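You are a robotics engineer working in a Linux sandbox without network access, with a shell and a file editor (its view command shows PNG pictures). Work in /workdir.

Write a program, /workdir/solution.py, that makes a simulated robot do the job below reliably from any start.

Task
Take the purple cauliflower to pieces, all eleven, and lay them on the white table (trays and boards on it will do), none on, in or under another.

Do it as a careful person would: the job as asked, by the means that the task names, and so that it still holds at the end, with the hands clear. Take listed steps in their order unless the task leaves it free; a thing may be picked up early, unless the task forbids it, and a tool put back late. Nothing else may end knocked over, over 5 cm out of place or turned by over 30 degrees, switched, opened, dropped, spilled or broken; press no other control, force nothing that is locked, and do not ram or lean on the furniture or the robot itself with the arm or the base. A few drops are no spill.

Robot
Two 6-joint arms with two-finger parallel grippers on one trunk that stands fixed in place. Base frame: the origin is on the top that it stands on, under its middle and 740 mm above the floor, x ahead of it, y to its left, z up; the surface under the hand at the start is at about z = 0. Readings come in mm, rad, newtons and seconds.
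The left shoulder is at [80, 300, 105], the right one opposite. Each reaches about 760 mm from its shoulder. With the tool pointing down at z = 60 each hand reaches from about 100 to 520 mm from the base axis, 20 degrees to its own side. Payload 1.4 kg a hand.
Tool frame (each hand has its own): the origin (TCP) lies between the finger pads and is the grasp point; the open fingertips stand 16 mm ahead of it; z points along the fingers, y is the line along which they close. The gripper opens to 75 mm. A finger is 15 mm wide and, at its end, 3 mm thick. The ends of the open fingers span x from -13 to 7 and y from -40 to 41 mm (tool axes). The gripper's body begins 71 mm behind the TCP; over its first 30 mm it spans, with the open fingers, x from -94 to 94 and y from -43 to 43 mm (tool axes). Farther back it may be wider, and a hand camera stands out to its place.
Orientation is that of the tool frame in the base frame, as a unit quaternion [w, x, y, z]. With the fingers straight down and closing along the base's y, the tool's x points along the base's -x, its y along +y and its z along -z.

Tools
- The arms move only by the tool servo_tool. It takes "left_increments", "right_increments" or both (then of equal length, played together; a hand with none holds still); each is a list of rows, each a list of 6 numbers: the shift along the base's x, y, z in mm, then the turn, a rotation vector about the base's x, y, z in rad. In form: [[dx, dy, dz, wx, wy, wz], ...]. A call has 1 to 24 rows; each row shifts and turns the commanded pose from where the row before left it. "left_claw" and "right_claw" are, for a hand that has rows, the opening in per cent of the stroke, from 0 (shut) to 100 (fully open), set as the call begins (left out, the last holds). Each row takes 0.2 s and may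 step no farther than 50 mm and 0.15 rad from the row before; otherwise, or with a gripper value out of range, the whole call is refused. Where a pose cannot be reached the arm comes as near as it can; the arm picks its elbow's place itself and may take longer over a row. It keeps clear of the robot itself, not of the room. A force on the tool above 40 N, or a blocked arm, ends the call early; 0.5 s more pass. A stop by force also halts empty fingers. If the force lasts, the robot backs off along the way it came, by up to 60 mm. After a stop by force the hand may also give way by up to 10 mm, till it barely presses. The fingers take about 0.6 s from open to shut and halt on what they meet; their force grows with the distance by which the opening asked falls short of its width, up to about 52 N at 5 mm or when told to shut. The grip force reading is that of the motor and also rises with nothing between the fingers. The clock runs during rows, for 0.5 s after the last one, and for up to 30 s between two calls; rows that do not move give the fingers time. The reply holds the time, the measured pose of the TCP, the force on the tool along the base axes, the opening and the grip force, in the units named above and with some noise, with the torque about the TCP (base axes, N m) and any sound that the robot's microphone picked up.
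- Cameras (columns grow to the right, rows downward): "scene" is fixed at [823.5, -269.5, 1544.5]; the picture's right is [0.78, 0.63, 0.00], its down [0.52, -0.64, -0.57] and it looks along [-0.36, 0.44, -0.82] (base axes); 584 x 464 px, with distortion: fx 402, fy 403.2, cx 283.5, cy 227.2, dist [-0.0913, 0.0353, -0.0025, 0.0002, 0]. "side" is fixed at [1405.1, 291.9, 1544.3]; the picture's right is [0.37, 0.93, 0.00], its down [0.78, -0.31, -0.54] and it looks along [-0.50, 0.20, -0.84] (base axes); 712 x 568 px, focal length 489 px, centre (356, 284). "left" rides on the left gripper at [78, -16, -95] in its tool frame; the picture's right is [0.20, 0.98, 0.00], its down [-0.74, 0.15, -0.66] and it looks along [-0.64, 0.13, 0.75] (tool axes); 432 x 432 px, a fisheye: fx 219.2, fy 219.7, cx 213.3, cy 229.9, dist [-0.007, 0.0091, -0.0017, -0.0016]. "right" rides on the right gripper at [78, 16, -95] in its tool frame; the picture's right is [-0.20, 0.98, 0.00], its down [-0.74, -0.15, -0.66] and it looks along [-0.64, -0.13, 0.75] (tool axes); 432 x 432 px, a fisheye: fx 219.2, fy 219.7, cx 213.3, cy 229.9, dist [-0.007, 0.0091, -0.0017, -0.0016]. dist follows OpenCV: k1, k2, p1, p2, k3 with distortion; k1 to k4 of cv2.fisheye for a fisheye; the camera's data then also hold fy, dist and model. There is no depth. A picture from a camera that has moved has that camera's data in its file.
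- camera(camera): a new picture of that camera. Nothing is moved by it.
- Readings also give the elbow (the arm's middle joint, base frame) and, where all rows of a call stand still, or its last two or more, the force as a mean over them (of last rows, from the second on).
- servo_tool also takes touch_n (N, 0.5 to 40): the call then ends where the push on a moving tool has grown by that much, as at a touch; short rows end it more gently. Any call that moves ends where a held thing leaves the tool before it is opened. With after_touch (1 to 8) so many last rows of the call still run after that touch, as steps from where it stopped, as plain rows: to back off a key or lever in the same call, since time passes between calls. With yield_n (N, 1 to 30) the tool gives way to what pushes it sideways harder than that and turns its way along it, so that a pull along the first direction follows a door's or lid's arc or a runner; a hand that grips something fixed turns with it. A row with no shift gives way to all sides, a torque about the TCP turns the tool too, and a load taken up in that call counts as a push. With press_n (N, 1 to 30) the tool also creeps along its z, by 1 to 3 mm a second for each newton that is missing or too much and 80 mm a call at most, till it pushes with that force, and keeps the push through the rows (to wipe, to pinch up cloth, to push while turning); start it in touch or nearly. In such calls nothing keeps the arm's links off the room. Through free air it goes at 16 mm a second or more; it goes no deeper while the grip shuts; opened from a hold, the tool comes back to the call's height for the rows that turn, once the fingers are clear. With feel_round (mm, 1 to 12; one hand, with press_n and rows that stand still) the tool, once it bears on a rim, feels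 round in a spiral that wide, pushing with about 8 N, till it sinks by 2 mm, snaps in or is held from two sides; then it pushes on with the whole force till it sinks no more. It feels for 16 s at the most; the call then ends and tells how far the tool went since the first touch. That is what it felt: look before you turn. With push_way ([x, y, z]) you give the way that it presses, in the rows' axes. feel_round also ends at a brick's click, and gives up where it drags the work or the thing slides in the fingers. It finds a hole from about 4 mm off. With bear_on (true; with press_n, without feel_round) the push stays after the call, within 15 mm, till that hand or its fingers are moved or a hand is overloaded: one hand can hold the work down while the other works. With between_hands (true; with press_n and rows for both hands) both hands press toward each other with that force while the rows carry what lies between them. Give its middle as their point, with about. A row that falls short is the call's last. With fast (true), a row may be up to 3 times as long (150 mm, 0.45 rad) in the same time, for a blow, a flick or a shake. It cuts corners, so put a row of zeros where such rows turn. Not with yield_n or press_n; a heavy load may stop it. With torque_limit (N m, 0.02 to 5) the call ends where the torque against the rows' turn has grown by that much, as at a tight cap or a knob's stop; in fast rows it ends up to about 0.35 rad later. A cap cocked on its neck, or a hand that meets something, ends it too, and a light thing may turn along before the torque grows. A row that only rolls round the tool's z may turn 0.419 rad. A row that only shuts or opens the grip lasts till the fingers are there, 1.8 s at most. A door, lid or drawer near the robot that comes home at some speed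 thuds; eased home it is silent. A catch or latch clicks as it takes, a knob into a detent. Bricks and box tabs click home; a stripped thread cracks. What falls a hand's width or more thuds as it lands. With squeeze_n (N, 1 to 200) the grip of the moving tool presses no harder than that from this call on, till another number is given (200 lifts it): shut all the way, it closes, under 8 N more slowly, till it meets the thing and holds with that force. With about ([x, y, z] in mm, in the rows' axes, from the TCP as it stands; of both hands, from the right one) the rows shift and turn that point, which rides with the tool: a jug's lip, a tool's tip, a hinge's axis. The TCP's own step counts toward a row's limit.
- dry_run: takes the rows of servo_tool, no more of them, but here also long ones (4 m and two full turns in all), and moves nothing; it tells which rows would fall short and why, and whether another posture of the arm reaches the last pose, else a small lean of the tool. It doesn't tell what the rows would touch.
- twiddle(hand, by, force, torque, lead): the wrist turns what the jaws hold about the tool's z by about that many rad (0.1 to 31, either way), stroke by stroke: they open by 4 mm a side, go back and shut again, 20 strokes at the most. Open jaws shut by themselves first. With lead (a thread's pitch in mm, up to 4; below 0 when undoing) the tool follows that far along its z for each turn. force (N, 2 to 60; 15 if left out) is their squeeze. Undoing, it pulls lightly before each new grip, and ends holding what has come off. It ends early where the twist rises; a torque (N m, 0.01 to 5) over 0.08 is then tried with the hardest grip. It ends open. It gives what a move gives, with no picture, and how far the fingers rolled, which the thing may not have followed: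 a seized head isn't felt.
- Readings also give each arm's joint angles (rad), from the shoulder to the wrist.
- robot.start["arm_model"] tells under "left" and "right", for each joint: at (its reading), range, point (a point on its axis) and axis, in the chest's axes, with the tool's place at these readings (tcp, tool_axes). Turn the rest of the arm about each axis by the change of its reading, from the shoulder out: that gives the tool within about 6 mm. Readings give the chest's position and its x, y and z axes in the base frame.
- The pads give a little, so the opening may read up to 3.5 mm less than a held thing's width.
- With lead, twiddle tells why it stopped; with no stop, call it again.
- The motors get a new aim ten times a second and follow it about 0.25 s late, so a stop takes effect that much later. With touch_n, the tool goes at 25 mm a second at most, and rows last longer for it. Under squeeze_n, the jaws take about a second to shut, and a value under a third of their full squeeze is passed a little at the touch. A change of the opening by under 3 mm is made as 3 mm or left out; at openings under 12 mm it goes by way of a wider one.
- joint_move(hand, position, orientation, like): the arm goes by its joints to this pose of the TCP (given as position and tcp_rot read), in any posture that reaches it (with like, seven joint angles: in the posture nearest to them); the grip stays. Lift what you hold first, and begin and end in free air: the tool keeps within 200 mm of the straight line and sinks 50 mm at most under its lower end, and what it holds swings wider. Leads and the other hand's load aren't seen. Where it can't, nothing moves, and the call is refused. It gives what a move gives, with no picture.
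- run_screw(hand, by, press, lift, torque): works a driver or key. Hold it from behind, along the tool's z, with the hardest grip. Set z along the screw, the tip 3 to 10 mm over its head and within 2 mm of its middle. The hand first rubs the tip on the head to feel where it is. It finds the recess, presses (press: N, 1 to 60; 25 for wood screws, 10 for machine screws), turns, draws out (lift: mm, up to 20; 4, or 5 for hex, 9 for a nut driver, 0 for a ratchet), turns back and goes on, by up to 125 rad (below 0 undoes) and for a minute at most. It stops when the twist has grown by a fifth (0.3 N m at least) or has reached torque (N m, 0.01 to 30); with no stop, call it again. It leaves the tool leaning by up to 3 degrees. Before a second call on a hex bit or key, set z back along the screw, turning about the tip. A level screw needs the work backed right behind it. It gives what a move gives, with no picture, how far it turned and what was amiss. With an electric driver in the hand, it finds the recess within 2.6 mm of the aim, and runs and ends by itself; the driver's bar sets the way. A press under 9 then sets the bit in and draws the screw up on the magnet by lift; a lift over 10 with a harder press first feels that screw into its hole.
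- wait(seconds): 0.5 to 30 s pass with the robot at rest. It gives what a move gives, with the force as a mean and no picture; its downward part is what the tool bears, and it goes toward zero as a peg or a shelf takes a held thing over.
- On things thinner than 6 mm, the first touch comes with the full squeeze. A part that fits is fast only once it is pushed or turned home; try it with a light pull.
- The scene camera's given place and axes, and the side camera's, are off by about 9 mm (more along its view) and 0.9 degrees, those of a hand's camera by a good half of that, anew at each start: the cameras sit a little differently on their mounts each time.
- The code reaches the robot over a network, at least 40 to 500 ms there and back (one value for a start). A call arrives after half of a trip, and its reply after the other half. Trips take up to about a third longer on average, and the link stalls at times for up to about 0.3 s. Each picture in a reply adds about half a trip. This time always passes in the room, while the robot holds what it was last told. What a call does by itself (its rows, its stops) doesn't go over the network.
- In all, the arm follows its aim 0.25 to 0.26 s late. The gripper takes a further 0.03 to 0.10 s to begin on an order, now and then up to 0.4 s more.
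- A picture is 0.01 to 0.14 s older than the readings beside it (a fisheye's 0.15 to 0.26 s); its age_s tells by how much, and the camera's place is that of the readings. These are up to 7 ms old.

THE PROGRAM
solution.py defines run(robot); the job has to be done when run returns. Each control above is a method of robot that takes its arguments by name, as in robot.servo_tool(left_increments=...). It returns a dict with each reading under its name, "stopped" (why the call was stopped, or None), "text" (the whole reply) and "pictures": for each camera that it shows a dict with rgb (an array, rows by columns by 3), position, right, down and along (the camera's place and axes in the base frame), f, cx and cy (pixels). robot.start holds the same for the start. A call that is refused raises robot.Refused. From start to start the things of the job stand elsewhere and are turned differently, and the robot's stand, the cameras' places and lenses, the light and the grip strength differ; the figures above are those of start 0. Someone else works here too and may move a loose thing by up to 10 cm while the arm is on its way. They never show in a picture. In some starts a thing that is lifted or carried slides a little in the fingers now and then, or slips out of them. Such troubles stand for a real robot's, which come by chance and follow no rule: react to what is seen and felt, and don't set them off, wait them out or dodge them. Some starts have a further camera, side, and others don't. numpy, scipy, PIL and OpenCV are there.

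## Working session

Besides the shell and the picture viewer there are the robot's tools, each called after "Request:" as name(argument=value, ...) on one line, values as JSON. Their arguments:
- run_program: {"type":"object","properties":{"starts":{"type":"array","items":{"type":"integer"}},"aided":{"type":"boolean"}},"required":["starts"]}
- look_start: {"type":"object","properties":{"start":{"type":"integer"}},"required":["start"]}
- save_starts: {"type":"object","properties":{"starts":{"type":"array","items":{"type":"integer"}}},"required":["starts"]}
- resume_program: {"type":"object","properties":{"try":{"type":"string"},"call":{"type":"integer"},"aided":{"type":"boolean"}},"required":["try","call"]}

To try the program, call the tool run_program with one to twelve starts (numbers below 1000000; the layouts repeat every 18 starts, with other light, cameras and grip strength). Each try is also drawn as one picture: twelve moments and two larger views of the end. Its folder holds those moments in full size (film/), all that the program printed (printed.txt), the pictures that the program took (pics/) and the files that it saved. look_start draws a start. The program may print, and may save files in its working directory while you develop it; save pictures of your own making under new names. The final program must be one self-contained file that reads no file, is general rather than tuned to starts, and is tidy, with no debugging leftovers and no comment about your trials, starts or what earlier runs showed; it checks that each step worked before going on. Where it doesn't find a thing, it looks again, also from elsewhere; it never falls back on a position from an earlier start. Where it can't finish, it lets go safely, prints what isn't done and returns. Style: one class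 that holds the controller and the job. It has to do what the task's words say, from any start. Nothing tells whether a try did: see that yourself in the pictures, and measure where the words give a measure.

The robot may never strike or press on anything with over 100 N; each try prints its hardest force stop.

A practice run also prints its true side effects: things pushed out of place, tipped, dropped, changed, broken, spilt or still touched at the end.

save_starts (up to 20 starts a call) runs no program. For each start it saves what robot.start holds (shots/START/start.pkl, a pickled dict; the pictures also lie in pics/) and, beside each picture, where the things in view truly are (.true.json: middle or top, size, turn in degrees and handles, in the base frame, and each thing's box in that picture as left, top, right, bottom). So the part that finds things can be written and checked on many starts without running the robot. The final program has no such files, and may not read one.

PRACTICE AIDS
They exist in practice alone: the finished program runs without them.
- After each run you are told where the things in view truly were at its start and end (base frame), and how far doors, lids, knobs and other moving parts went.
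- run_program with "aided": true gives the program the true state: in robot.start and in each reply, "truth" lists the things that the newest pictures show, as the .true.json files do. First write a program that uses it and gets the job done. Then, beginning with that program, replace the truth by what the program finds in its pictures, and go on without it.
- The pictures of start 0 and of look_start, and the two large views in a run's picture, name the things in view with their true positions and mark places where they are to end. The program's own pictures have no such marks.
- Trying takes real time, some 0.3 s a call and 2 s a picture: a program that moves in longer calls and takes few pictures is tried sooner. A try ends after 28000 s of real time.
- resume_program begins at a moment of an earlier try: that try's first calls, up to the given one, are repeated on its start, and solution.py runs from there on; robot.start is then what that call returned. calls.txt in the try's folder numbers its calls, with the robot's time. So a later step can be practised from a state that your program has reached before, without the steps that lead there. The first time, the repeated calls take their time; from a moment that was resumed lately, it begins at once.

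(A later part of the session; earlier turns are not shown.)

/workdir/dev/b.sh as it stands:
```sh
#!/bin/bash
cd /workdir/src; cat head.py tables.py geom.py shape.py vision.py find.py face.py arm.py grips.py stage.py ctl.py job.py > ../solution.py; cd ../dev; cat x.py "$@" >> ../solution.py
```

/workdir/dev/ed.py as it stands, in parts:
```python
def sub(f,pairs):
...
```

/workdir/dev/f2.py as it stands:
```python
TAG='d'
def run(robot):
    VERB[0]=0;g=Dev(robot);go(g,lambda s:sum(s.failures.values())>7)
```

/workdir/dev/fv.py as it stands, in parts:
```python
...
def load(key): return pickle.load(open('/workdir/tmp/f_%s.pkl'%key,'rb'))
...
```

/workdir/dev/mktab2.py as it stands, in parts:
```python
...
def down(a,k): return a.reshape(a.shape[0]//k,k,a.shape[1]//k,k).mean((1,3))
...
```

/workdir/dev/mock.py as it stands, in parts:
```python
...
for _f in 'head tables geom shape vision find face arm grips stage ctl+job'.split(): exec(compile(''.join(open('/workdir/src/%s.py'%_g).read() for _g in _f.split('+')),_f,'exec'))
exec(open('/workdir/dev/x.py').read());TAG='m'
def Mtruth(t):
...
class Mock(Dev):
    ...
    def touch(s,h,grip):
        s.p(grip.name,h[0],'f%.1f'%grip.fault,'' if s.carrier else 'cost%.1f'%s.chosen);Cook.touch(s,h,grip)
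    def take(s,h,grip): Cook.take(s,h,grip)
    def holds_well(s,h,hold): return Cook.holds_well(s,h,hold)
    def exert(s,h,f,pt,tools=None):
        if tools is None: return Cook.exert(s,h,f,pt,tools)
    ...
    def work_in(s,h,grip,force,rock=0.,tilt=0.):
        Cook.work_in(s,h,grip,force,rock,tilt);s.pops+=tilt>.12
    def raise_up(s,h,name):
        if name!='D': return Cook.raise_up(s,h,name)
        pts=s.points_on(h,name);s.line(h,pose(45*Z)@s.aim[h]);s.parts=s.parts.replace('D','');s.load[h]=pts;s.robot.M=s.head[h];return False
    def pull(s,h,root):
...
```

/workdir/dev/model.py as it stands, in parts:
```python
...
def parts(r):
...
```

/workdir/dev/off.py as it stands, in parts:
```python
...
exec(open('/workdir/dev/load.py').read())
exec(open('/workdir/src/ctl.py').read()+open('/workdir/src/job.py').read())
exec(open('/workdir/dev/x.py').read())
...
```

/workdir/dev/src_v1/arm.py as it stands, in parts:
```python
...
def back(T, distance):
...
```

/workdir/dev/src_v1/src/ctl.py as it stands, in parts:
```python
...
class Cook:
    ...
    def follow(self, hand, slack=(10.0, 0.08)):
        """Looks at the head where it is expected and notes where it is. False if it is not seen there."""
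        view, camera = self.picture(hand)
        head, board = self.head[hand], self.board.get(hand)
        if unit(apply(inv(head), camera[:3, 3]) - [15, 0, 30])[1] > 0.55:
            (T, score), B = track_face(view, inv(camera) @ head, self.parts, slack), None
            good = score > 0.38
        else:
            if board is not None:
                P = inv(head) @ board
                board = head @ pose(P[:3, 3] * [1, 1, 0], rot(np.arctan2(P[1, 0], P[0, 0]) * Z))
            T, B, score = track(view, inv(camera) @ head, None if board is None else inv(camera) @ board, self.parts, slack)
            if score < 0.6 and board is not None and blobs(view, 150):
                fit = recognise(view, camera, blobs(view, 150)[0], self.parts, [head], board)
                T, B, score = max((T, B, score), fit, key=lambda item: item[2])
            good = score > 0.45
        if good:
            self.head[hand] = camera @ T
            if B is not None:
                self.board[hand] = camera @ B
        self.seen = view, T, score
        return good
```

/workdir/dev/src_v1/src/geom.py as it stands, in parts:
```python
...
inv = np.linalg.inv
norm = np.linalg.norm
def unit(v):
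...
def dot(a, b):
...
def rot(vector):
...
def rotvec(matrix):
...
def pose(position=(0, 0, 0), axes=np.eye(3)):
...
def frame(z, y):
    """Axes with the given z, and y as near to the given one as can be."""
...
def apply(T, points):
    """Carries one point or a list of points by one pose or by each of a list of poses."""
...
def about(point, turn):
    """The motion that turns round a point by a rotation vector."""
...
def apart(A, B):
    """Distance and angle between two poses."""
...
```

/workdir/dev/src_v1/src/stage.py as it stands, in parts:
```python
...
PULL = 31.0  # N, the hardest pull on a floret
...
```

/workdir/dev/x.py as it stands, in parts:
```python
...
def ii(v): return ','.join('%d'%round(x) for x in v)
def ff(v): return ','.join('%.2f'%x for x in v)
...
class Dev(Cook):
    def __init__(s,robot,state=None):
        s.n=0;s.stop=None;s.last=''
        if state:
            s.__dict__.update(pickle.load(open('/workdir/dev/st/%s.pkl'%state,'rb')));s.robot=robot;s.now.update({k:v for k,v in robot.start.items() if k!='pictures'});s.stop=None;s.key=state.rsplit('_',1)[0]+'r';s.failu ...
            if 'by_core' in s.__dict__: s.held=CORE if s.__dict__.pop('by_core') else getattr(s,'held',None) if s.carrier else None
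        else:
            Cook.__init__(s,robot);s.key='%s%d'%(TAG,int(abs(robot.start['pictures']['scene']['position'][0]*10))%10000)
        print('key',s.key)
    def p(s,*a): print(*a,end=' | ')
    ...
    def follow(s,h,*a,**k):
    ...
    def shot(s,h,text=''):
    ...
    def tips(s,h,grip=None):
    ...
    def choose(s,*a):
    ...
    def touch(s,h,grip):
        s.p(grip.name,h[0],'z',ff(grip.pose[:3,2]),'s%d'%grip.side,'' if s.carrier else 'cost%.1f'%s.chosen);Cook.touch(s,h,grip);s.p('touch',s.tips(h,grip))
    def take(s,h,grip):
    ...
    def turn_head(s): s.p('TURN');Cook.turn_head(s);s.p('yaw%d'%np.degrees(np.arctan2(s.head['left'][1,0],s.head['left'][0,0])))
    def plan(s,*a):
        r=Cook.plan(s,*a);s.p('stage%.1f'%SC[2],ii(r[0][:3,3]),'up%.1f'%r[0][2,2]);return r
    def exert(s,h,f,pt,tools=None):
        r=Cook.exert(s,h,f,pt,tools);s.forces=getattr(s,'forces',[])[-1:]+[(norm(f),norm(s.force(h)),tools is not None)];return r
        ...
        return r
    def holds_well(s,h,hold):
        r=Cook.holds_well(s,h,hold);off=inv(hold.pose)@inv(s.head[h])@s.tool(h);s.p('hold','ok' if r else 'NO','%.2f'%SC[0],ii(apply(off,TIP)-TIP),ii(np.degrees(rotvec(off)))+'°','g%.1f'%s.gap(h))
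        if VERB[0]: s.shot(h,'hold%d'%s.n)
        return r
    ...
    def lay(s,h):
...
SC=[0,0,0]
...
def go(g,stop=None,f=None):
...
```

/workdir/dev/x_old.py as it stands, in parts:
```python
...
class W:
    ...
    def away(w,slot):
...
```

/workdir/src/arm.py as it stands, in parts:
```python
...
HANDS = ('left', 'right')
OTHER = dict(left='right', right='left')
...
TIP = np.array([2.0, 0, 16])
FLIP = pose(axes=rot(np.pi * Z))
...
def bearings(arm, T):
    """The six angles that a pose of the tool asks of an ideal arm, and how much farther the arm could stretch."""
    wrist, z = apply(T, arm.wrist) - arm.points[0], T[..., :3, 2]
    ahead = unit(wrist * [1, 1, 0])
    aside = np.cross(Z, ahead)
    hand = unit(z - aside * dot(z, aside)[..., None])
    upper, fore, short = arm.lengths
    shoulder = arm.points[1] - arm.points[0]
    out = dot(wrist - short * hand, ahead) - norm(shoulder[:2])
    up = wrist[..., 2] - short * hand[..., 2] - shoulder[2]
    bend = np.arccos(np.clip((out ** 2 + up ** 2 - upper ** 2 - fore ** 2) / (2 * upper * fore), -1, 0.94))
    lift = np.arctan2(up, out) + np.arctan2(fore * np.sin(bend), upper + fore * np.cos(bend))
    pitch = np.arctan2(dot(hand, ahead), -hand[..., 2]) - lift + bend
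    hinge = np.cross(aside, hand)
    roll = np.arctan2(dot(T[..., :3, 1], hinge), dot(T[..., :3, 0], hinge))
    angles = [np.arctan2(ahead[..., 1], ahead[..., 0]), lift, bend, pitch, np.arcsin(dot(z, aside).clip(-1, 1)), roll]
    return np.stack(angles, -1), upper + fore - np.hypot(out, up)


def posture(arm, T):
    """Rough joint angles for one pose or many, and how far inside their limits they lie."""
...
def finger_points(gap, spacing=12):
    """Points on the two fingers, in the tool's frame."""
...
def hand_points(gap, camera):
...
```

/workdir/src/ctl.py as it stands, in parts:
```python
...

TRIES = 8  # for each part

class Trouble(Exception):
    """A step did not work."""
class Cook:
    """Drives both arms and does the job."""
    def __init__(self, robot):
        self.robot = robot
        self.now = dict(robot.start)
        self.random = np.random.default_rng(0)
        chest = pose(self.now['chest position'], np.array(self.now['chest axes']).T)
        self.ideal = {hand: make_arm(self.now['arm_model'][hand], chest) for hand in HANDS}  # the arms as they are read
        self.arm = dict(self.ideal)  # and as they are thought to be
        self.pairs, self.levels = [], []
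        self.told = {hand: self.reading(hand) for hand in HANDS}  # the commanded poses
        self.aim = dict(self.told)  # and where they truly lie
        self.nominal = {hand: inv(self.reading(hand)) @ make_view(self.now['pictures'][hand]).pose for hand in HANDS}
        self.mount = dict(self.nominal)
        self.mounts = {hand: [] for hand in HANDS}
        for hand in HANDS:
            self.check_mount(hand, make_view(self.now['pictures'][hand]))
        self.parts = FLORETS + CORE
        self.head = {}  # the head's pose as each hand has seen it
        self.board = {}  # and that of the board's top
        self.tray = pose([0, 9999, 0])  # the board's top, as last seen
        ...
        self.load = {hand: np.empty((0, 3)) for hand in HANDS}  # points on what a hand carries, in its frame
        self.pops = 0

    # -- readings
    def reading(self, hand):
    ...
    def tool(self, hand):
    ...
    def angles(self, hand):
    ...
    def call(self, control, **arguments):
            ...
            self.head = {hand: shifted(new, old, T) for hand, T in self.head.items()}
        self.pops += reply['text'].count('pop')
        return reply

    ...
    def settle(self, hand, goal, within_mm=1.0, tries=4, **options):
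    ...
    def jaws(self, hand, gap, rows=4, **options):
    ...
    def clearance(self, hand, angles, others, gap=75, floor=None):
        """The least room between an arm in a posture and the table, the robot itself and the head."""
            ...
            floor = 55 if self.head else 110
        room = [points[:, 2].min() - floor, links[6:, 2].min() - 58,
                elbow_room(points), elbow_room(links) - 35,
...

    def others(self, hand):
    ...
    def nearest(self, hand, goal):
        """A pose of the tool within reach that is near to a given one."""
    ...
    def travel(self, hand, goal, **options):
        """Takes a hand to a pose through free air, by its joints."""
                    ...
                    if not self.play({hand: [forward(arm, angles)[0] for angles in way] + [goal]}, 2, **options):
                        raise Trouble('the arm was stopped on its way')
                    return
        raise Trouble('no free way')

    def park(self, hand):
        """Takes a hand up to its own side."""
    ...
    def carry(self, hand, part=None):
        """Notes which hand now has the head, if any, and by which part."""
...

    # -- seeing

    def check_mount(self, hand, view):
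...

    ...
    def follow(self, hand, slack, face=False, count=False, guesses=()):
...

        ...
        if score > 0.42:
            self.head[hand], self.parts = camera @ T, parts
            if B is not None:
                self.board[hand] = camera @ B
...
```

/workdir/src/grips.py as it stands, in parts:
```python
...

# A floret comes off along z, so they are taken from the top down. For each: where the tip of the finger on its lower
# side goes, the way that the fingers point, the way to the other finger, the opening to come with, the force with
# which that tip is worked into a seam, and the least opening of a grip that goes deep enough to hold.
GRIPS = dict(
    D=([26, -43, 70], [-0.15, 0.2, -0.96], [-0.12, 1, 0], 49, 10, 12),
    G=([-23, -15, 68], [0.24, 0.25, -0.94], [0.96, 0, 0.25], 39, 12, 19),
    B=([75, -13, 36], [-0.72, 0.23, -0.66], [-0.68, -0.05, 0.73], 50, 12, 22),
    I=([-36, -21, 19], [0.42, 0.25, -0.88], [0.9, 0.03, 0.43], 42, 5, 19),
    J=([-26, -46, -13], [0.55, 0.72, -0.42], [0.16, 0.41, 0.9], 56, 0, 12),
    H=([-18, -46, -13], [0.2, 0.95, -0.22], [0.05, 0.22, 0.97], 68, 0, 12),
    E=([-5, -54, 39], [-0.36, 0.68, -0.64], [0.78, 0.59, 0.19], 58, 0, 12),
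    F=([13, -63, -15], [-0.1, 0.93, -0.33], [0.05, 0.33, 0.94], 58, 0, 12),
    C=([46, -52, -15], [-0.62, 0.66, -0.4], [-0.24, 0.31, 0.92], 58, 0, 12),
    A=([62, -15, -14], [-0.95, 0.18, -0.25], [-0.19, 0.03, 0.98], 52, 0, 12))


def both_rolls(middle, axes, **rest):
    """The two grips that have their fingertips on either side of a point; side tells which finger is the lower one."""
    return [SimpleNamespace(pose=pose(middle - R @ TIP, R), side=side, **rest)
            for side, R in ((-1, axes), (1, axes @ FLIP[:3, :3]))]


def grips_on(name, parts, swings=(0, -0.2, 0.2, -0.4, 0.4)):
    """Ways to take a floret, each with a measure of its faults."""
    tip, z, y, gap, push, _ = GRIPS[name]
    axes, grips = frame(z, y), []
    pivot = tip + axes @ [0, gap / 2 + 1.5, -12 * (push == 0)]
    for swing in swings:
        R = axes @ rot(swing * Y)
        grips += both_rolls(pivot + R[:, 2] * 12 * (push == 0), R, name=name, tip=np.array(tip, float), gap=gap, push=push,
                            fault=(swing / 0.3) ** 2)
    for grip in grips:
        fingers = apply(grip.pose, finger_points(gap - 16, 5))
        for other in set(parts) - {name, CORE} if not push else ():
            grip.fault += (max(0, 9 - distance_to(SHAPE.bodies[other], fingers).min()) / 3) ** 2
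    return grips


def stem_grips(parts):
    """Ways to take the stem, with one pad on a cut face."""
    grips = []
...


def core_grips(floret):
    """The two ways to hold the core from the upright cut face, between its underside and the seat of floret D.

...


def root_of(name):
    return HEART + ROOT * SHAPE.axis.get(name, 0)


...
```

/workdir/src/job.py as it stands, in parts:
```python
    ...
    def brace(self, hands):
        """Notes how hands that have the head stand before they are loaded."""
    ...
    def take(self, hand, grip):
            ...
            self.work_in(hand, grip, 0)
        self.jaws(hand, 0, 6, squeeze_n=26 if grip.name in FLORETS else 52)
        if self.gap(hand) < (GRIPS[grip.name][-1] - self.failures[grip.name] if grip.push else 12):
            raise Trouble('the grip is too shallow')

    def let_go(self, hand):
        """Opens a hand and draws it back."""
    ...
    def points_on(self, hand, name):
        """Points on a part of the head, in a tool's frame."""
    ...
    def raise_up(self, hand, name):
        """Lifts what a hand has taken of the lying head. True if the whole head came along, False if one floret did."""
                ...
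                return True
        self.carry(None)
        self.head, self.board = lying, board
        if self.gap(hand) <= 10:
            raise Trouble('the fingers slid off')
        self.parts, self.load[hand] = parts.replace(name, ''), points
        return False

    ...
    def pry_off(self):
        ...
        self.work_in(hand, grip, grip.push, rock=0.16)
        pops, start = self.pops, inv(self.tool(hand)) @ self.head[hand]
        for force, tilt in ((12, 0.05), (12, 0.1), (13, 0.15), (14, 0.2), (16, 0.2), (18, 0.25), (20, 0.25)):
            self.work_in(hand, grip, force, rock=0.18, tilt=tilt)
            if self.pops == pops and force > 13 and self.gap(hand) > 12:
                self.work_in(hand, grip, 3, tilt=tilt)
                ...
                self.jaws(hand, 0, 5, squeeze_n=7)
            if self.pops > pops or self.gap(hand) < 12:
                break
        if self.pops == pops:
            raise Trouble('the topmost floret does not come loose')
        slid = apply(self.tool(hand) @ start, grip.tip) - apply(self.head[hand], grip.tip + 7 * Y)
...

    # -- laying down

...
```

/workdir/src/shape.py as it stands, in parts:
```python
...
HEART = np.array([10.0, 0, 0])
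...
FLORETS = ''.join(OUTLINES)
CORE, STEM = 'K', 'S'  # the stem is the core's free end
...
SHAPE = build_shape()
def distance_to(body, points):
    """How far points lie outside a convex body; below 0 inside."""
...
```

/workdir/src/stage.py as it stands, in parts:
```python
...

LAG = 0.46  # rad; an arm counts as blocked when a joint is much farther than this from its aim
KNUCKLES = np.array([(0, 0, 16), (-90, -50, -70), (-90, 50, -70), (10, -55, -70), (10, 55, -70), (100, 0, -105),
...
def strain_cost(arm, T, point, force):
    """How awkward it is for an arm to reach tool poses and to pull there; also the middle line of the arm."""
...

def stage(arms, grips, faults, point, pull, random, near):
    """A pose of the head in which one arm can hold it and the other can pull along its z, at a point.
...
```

```bash
cd /workdir; rm -rf dev/src_v2; cp -r src dev/src_v2; cat > dev/e40.py <<'E'
import sys;sys.path.insert(0,'/workdir/dev')
from ed import sub
sub('/workdir/src/grips.py',[
(("# A floret comes off along z","def stem_grips"),'''# A floret comes off along z, so they are taken from the top down. For each: where the tip of the finger on its lower
# side goes, the way that the fingers point, the way to the other finger, the opening to come with, the force with
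# which that tip is worked into a seam, and the least opening of a grip that goes deep enough to hold.
GRIPS = dict(
    D=([26, -43, 70], [-0.15, 0.2, -0.96], [-0.12, 1, 0], 49, 10, 12),
    G=([-23, -15, 68], [0.24, 0.25, -0.94], [0.96, 0, 0.25], 39, 12, 19),
    B=([75, -13, 36], [-0.72, 0.23, -0.66], [-0.68, -0.05, 0.73], 50, 12, 22),
    I=([-36, -21, 19], [0.42, 0.25, -0.88], [0.9, 0.03, 0.43], 42, 5, 19),
    J=([-19, -35.5, -10], [0.75, 0.66, 0], Z, 64, 0, 25),
    H=([-5.5, -43, -9], [0.48, 0.87, 0], Z, 70, 0, 25),
    E=([-5, -54, 39], [-0.36, 0.68, -0.64], [0.78, 0.59, 0.19], 58, 0, 12),
    F=([20.5, -47, -10], [-0.04, 1, 0], Z, 60, 0, 25),
    C=([44, -34, -10], [-0.57, 0.82, 0], Z, 60, 0, 25),
    A=([56.5, -12, -10], [-0.97, 0.24, 0], Z, 55, 0, 25))
TAPER = 0.35  # rad from a tool's z to the middle line of its fingers


def both_rolls(middle, axes, lean=0.0, **rest):
    """The two grips that have their fingertips on either side of a point; side tells which finger is the lower one."""
    rolls = axes @ rot(-lean * Y), axes @ FLIP[:3, :3] @ rot(-lean * Y)
    return [SimpleNamespace(pose=pose(middle - R @ TIP, R), side=side, **rest) for side, R in zip((-1, 1), rolls)]


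def grips_on(name, parts, swings=(0, -0.2, 0.2, -0.4, 0.4)):
    """Ways to take a floret, each with a measure of its faults."""
    tip, z, y, gap, push, _ = GRIPS[name]
    axes, grips = frame(z, y), []
    pivot = tip + axes @ [0, gap / 2 + 1.5, -10 * (push == 0)]
    for swing in swings:
        R = axes @ rot(swing * Y)
        grips += both_rolls(pivot + R[:, 2] * 10 * (push == 0), R, TAPER * (y is Z), name=name, tip=np.array(tip, float), gap=gap,
                            push=push, fault=(swing / 0.3) ** 2)
    for grip in grips:
        fingers = apply(grip.pose, finger_points(gap - 16, 5))
        for other in set(parts) - {name, CORE} if not push else ():
            grip.fault += (max(0, 7 - distance_to(SHAPE.bodies[other], fingers).min()) / 2) ** 2
    return grips


'''),
(("def core_grips","def root_of"),'''def core_grip(hand):
    """How a hand holds the core: from the upright cut face, between its underside and the seat of floret D."""
    return both_rolls([17, -15.5, 17.5], frame(-Y, Z), 0.3, name=CORE, gap=58, push=0, fault=0)[hand == 'left']


'''),
])
sub('/workdir/src/arm.py',[
('''"""The six angles that a pose of the tool asks of an ideal arm, and how much farther the arm could stretch."""''','''"""The six angles that a pose of the tool asks of an ideal arm, and how far the wrist is inside its reach."""'''),
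("upper + fore - np.hypot(out, up)","np.minimum(upper + fore - np.hypot(out, up), dot(wrist, ahead) - 100)"),
])
sub('/workdir/src/stage.py',[("LAG = 0.46 ","PULL = 27  # N; no floret is pulled harder\nLAG = 0.46 ")])
sub('/workdir/src/ctl.py',[
("        self.pops = 0\n","        self.loose = 0  # how many florets were heard to come loose and are not yet taken away\n        self.renewed = 0  # for which try at which floret the hold on the core was last renewed\n"),
("self.pops += ","self.loose += "),
('''        room = [points[:, 2].min() - floor, links[6:, 2].min() - 58,''','''        room = [points[:, 2].min() - floor, links[6:, 2].min() - 58, norm((links[-7] - shoulder)[:2]) - 90,'''),
('''                        raise Trouble('the arm was stopped on its way')
''','''                        raise Trouble('the arm was stopped on its way')
                    if (np.array(apart(self.tool(hand), goal)) > [60, 0.35]).any():
                        self.told[hand], self.aim[hand] = self.reading(hand), self.tool(hand)
                        raise Trouble('the arm did not arrive')
'''),
('''            self.head[hand], self.parts = camera @ T, parts
''','''            self.head[hand] = camera @ T
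            self.note_parts(parts)
'''),
('''    # -- seeing
''','''    def note_parts(self, parts):
        """Notes which parts the head still has."""
        self.loose = max(0, self.loose + min(0, len(parts) - len(self.parts)))
        self.parts = parts

    # -- seeing
'''),
('''    def exert''','''    def exert''') if 0 else ("TRIES = 8","TRIES = 8"),
])
sub('/workdir/src/job.py',[
("self.jaws(hand, 0, 6, squeeze_n=26 if grip.name in FLORETS else 52)","self.jaws(hand, 0, 6, squeeze_n=27 - 7 * abs(grip.pose[2, 1]) if grip.name in FLORETS else 52)"),
("if self.gap(hand) < (GRIPS[grip.name][-1] - self.failures[grip.name] if grip.push else 12):","if self.gap(hand) < (GRIPS[grip.name][-1] - self.failures[grip.name] if grip.name in FLORETS and not self.loose else 12):"),
("        self.parts, self.load[hand] = parts.replace(name, ''), points\n","        self.note_parts(parts.replace(name, ''))\n        self.load[hand] = points\n"),
("pops, start = self.pops, inv(self.tool(hand)) @ self.head[hand]","start = inv(self.tool(hand)) @ self.head[hand]"),
("if self.pops == pops and force > 13","if not self.loose and force > 13"),
("if self.pops > pops or self.gap(hand) < 12:","if self.loose or self.gap(hand) < 12:"),
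("        if self.pops == pops:\n            raise Trouble('the topmost floret does not come loose')","        if not self.loose:\n            raise Trouble('the topmost floret does not come loose')"),
("        self.carry(None)\n        raise Trouble('the topmost floret is still fast')","        self.carry(None)\n        self.loose = 0\n        raise Trouble('the topmost floret is still fast')"),
(("    def plan(","    # -- laying down"),'''    def present(self, grips, pull=0):
        """Takes the head to where the free hand can best take one of some grips and pull there. Returns that grip."""
        carrier, free = self.carrier, OTHER[self.carrier]
        self.head[free] = self.head[carrier]
        hold, faults = inv(self.head[carrier]) @ self.tool(carrier), []
        holding = apply(hold, hand_points(self.gap(carrier) + 8, self.nominal[carrier][:3, 3]))
        for grip in grips:
            coming = hand_points(grip.gap, self.nominal[free][:3, 3])
            room = min(cdist(apply(back(grip.pose, way), coming), holding).min() for way in (-grip.push, 15, 40))
            faults.append(grip.fault + (max(0, 16 - room) / 4) ** 2 + self.random.uniform(0, self.failures[grip.name]))
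        T, pick, _ = stage([self.arm[carrier], self.arm[free]], hold, np.array([grip.pose for grip in grips]), np.array(faults),
                           root_of(grips[0].name), pull, self.random, self.angles(carrier))
        goal = self.nearest(carrier, T @ hold)
        if self.clearance(carrier, posture(self.arm[carrier], goal)[0], self.others(carrier)) < 15:
            self.park(free)
        self.travel(carrier, goal)
        self.settle(carrier, goal, 3, 2)
        if self.held != CORE:
            self.follow(carrier, (8, 0.15))
        self.head[free] = self.head[carrier]
        return grips[pick]

    def pick_up(self, name):
        """Lifts the head by its stem, or else by the floret that is next."""
        floret = [SimpleNamespace(**{**vars(grip), 'fault': grip.fault + 8}) for grip in grips_on(name, self.parts) if grip.push]
        cost, hand, grip = self.choose(self.head['left'], stem_grips(self.parts) + floret)
        if cost > 40:
            raise Trouble('the head is out of reach')
        self.park(OTHER[hand])
        self.take(hand, grip)
        if not self.raise_up(hand, grip.name):
            self.lay(hand)

    def holds_well(self, hand, leeway=1.0):
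        """Whether a hand is seen and felt to have the core as it should."""
        seen = self.follow(hand, (5, 0.12), face=True)
        off = inv(core_grip(hand).pose) @ inv(self.head[hand]) @ self.tool(hand)
        off = np.r_[self.gap(hand) - 36.8, apply(off, TIP) - TIP, rotvec(off)]
        return seen and (np.abs(off) < leeway * np.array([1.8, 4, 9, 3.5, 0.17, 0.2, 0.14])).all()

    def hand_over(self, name):
        """Has the free hand take the core, anew till its hold is sound, and the other one let go."""
        giver, hand = self.carrier, OTHER[self.carrier]
        hold = self.present([core_grip(hand)])
        self.take(hand, hold)
        for _ in range(2):
            if self.holds_well(hand):
                break
            self.jaws(hand, 50, 4)
            for _ in range(2):
                self.follow(hand, (4, 0.08), face=True)
                self.settle(hand, self.head[hand] @ hold.pose, 1.5, 2)
            self.jaws(hand, 0, 7, squeeze_n=10)
            self.jaws(hand, 0, 5, squeeze_n=52)
        if not 33 < self.gap(hand) < 42:
            raise Trouble('the hold on the core is not sound')
        self.carry(hand, CORE)
        self.renewed = name, self.failures[name] // 2
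        self.let_go(giver)

    def hand_back(self):
        """Has the free hand take the head by its stem, so that the core can be taken anew."""
        holder, hand = self.carrier, OTHER[self.carrier]
        self.take(hand, self.present(stem_grips(self.parts)))
        self.follow(hand, (4, 0.04))
        self.carry(hand, STEM)
        self.let_go(holder)

    def pull(self, worker, root):
        """Pulls the hands apart along the head's z, harder and harder. True if a floret has come away."""
        self.brace(HANDS)
        grip, roots = inv(self.head[worker]) @ self.tool(worker), {}
        for hand, stance in self.stance.items():
            roots[hand] = apply(inv(stance.tool) @ stance.head, root)

        def parted():
            return norm(apply(inv(self.head[worker]) @ self.tool(worker) @ inv(grip), root) - root)

        def wiggle(force):
            turns = [self.stance[worker].head @ about(root, 0.15 * way) @ grip for way in (Z, -Z, X, -X, Y, -Y, 0 * Z)]
            return self.exert(worker, force * Z, root, turns)

        loose, free = 0, True
        for force, aside in [(force, 0) for force in (8, 14, 17, 19, 21, 23, 25, PULL)] + [(PULL - 3, way) for way in (8, -8)]:
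            for hand, stance in self.stance.items():
                given = pose(apply(self.tool(hand), roots[hand]) - apply(stance.head, root))
                stance.tool, stance.head = given @ stance.tool, given @ stance.head
            free = self.exert(worker, force * Z + aside * unit((root - HEART) * [1, 1, 0]), root)
            for light in (10, 14) if self.loose > loose else ():
                free = free and (parted() > 40 or wiggle(light))
            loose = self.loose
            if not free or parted() > 40 or min(map(self.gap, HANDS)) < 8:
                break
        if parted() > (40 if self.loose else 110):
            return True
        self.exert(worker, 0 * Z, root)
        return False

    def pick_off(self, name):
        """Takes a floret off the head that is held by its core, and lays it down."""
        holder, worker = self.carrier, OTHER[self.carrier]
        sound = self.holds_well(holder, 2.2) and self.failures[name] < 2
        if not sound and not self.loose and self.renewed != (name, self.failures[name] // 2):
            self.renewed = name, self.failures[name] // 2
            return self.hand_back()
        self.take(worker, self.present(grips_on(name, self.parts), PULL))
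        points, head = self.points_on(worker, name), inv(self.tool(worker)) @ self.head[worker]
        parted = self.pull(worker, root_of(name))
        if self.gap(worker) < 8:
            raise Trouble('the floret slipped out of the fingers')
        if self.gap(holder) < 15:
            self.head = dict.fromkeys(HANDS, self.tool(worker) @ head)
            self.carry(worker, name)
            if not self.loose or self.follow(worker, (8, 0.1)):
                raise Trouble('the core slipped out of the fingers')
            self.carry(None)
            self.head = {}
        elif not parted:
            raise Trouble('the floret does not come off')
        self.note_parts(self.parts.replace(name, ''))
        self.load[worker] = points
        self.carry(self.carrier, self.held)
        self.lay(worker)

'''),
])
sub('/workdir/src/stage.py',[
(("def stage(",None),'''def stage(arms, hold, grips, faults, point, pull, random, near):
    """A pose of the head in which one arm, near to a posture, can hold it and the other can pull along its z at a point.

    Returns the pose, the number of the grip that the other arm takes, and the cost."""
    count = 4000
    T = pose(random.uniform([250, -120, 130], [500, 120, 280], (count, 3)), Rotation.random(count, random).as_matrix())
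    picks = random.integers(len(grips), size=count)
    for spread in np.geomspace(0.5, 0.04, 7):
        force, heart = pull * T[:, :3, 2], apply(T, point)
        fits = strain_cost(arms[0], T @ hold, heart, -force), strain_cost(arms[1], T @ grips[picks], heart, force)
        room = norm(fits[0][2][:, :, None] - fits[1][2][:, None], axis=3).min((1, 2))
        cost = fits[0][0] + fits[1][0] + faults[picks] + (np.maximum(0, 130 - room) / 10) ** 2 + heart[:, 2] / 150
        cost += (heart[:, 1] / 150) ** 2 + (1 - T[:, 2, 2]) ** 2 + 0.15 * norm(fits[0][1] - near, axis=1)
        best = np.argsort(cost)[:int(300 * spread)]
        result = T[best[0]], picks[best[0]], cost[best[0]]
        parents = np.resize(best, 1500)
        T, picks, size = T[parents], picks[parents], spread * (np.arange(1500) >= len(best))[:, None]
        T = pose(T[:, :3, 3] + 100 * size * random.normal(size=(1500, 3)), rot(size * random.normal(size=(1500, 3))) @ T[:, :3, :3])
        picks = np.where(random.random(1500) < 0.5 * size[:, 0], random.integers(len(grips), size=1500), picks)
    return result
''')])
sub('/workdir/dev/x.py',[
('''    def plan(s,*a):
        r=Cook.plan(s,*a);s.p('stage%.1f'%SC[2],ii(r[0][:3,3]),'up%.1f'%r[0][2,2]);return r
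''','''    def present(s,*a):
        r=Cook.present(s,*a);T=s.head[s.carrier];s.p('st%.0f'%SC[2],ii(T[:3,3]),'up%.1f'%T[2,2]);return r
    def hand_back(s): s.p('BACK');Cook.hand_back(s)
'''),
(("    def holds_well(","        if VERB[0]: s.shot(h,'hold"),'''    def holds_well(s,h,*a):
        r=Cook.holds_well(s,h,*a);off=inv(core_grip(h).pose)@inv(s.head[h])@s.tool(h);s.p('hold' if r else 'HOLD','%.2f'%SC[0],ii(apply(off,TIP)-TIP),ii(np.degrees(rotvec(off)))+'°','g%.1f'%s.gap(h))
'''),
("s.failures.setdefault('S',0)","s.failures.setdefault('S',0);s.__dict__.setdefault('loose',0);s.__dict__.setdefault('renewed',0)"),
("s.p(grip.name,h[0],'z',ff(grip.pose[:3,2]),'s%d'%grip.side,'' if s.carrier else 'cost%.1f'%s.chosen);Cook.touch(s,h,grip);s.p('touch',s.tips(h,grip))","s.p(grip.name+h[0],'f%.1f s%d'%(grip.fault,grip.side)+('' if s.carrier else ' c%.0f'%s.chosen));Cook.touch(s,h,grip);s.p(s.tips(h,grip))"),
])
sub('/workdir/dev/mock.py',[("s.pops+=","s.loose+="),("    def holds_well(s,h,hold): return Cook.holds_well(s,h,hold)\n","    def holds_well(s,h,*a): return True\n"),("s.parts=s.parts.replace('D','')","s.note_parts(s.parts.replace('D',''))"),("s.p(grip.name,h[0],'f%.1f'%grip.fault,","s.p(grip.name,h[0],'f%.1f s%d'%(grip.fault,grip.side),")])
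E
python dev/e40.py; python dev/mock.py 1 12 0 2>&1 | cut -c1-260
```

```text
== start 1
@0 t0 ABCDEFGHIJK: 168,-31,12 yaw87 | cal 0,0,0,0,0,0 0,0,0,0,0,0 mount 1:-4,-3,-1 1:6,-2,4 | 
@5 t19 ABCDEFGHIJK: D l f0.4 s1 cost0.5 | lay 286,162 | 
@30 t78 ABCEFGHIJK: S r f3.1 s1 cost3.2 | 
@41 t100 ABCEFGHIJK: st4 375,-13,126 up1.0 | K l f0.0 s1  | 
@54 t128 ABCEFGHIJK: st6 432,108,130 up0.4 | G r f0.0 s1  | lay 461,-259 | 
@77 t181 ABCEFHIJK: st6 379,-17,144 up0.4 | B r f0.0 s-1  | lay 354,-250 | 
@97 t223 ACEFHIJK: st10 200,38,201 up0.7 | I r f0.0 s1  | lay 566,-221 | 
@117 t264 ACEFHJK: st11 514,8,294 up0.7 | J r f2.4 s-1  | lay 282,-169 | 
@136 t307 ACEFHK: st8 389,13,216 up0.3 | H r f1.8 s1  | lay 478,-149 | 
@153 t343 ACEFK: st6 284,50,242 up0.9 | E r f0.4 s1  | lay 393,-75 | 
@170 t380 ACFK: st7 286,-6,256 up0.9 | F r f0.0 s-1  | lay 489,-35 | 
@191 t427 ACK: st8 391,18,185 up-0.3 | C r f0.0 s1  | lay 364,19 | 
@211 t474 AK: st6 345,-18,147 up0.1 | A r f0.0 s1  | lay 245,-74 | 
@230 t520 K: 
@231 t523 K: lay 404,221 | 
end K t539 cpu9

== start 12
@0 t0 ABCDEFGHIJK: 363,-116,12 yaw-171 | cal 0,0,0,0,0,0 0,0,0,0,0,0 mount 1:2,4,-3 1:8,-1,-4 | 
@5 t17 ABCDEFGHIJK: D r f0.4 s1 cost0.5 | lay 409,-237 | 
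@29 t71 ABCEFGHIJK: S r f4.5 s-1 cost6.9 | 
@39 t90 ABCEFGHIJK: st1 219,8,110 up0.8 | K l f0.0 s1  | 
@52 t118 ABCEFGHIJK: st5 458,91,134 up0.4 | G r f0.0 s1  | lay 526,-230 | 
@75 t170 ABCEFHIJK: st6 375,45,131 up0.4 | B r f0.0 s-1  | lay 306,-229 | 
@96 t214 ACEFHIJK: st10 192,7,200 up0.6 | I r f0.0 s1  | lay 522,-120 | 
@116 t255 ACEFHJK: st12 356,31,185 up0.3 | J r f5.6 s1  | lay 416,-142 | 
@133 t292 ACEFHK: st7 308,31,214 up0.6 | H r f0.4 s1  | lay 506,-27 | 
@152 t333 ACEFK: st7 354,46,205 up0.6 | E r f0.0 s1  | lay 313,-106 | 
@172 t378 ACFK: st7 311,34,237 up1.0 | F r f0.0 s-1  | lay 167,-67 | 
@192 t424 ACK: st8 477,30,202 up-0.2 | C r f0.0 s1  | lay 187,44 | 
@212 t469 AK: st6 325,68,124 up0.1 | A r f0.4 s1  | lay 255,-26 | 
@231 t514 K: 
@232 t518 K: lay 513,117 | 
end K t534 cpu8

== start 0
@0 t0 ABCDEFGHIJK: 435,122,12 yaw4 | cal 0,0,0,0,0,0 0,0,0,0,0,0 mount 0:0,0,0 1:1,2,-5 | 
@5 t16 ABCDEFGHIJK: TURN | D l f7.1 s-1 cost9.7 | yaw-116 | 
@21 t47 ABCDEFGHIJK: TURN | D r f4.0 s1 cost81.9 | yaw-156 | 
@38 t78 ABCDEFGHIJK: D l f0.4 s-1 cost1.4 | lay 449,248 | 
@65 t142 ABCEFGHIJK: G l f9.8 s1 cost9.8 | 
@81 t169 ABCEFGHIJK: st1 422,11,87 up0.9 | K r f0.0 s-1  | 
@93 t193 ABCEFGHIJK: st5 456,-21,137 up0.3 | G l f0.0 s1  | lay 336,248 | 
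@115 t245 ABCEFHIJK: st6 260,-25,182 up0.6 | B l f0.0 s-1  | lay 562,259 | 
@136 t291 ACEFHIJK: st11 279,-40,201 up0.5 | I l f0.4 s1  | lay 254,167 | 
@155 t330 ACEFHJK: st8 403,-19,144 up0.1 | J l f2.4 s-1  | lay 296,70 | 
@174 t377 ACEFHK: st8 405,-101,224 up-0.1 | H l f0.5 s-1  | lay 505,146 | 
@193 t417 ACEFK: st6 319,23,235 up0.7 | E l f0.0 s1  | lay 389,125 | 
@212 t459 ACFK: st7 425,-63,259 up0.9 | F l f0.0 s1  | lay 173,99 | 
@232 t509 ACK: st7 373,3,195 up0.4 | C l f0.0 s-1  | lay 498,45 | 
@250 t547 AK: st6 360,-17,185 up0.7 | A l f0.0 s-1  | lay 154,-77 | 
@270 t591 K: 
@272 t599 K: lay 451,-90 | 
end K t617 cpu11
```

```bash
cd /workdir; sed -i 's/VERB\[0\]=0/VERB[0]=1/' dev/f2.py; bash dev/b.sh f2.py; python -c "import ast;ast.parse(open('solution.py').read())"
```

```text
(no output)
```

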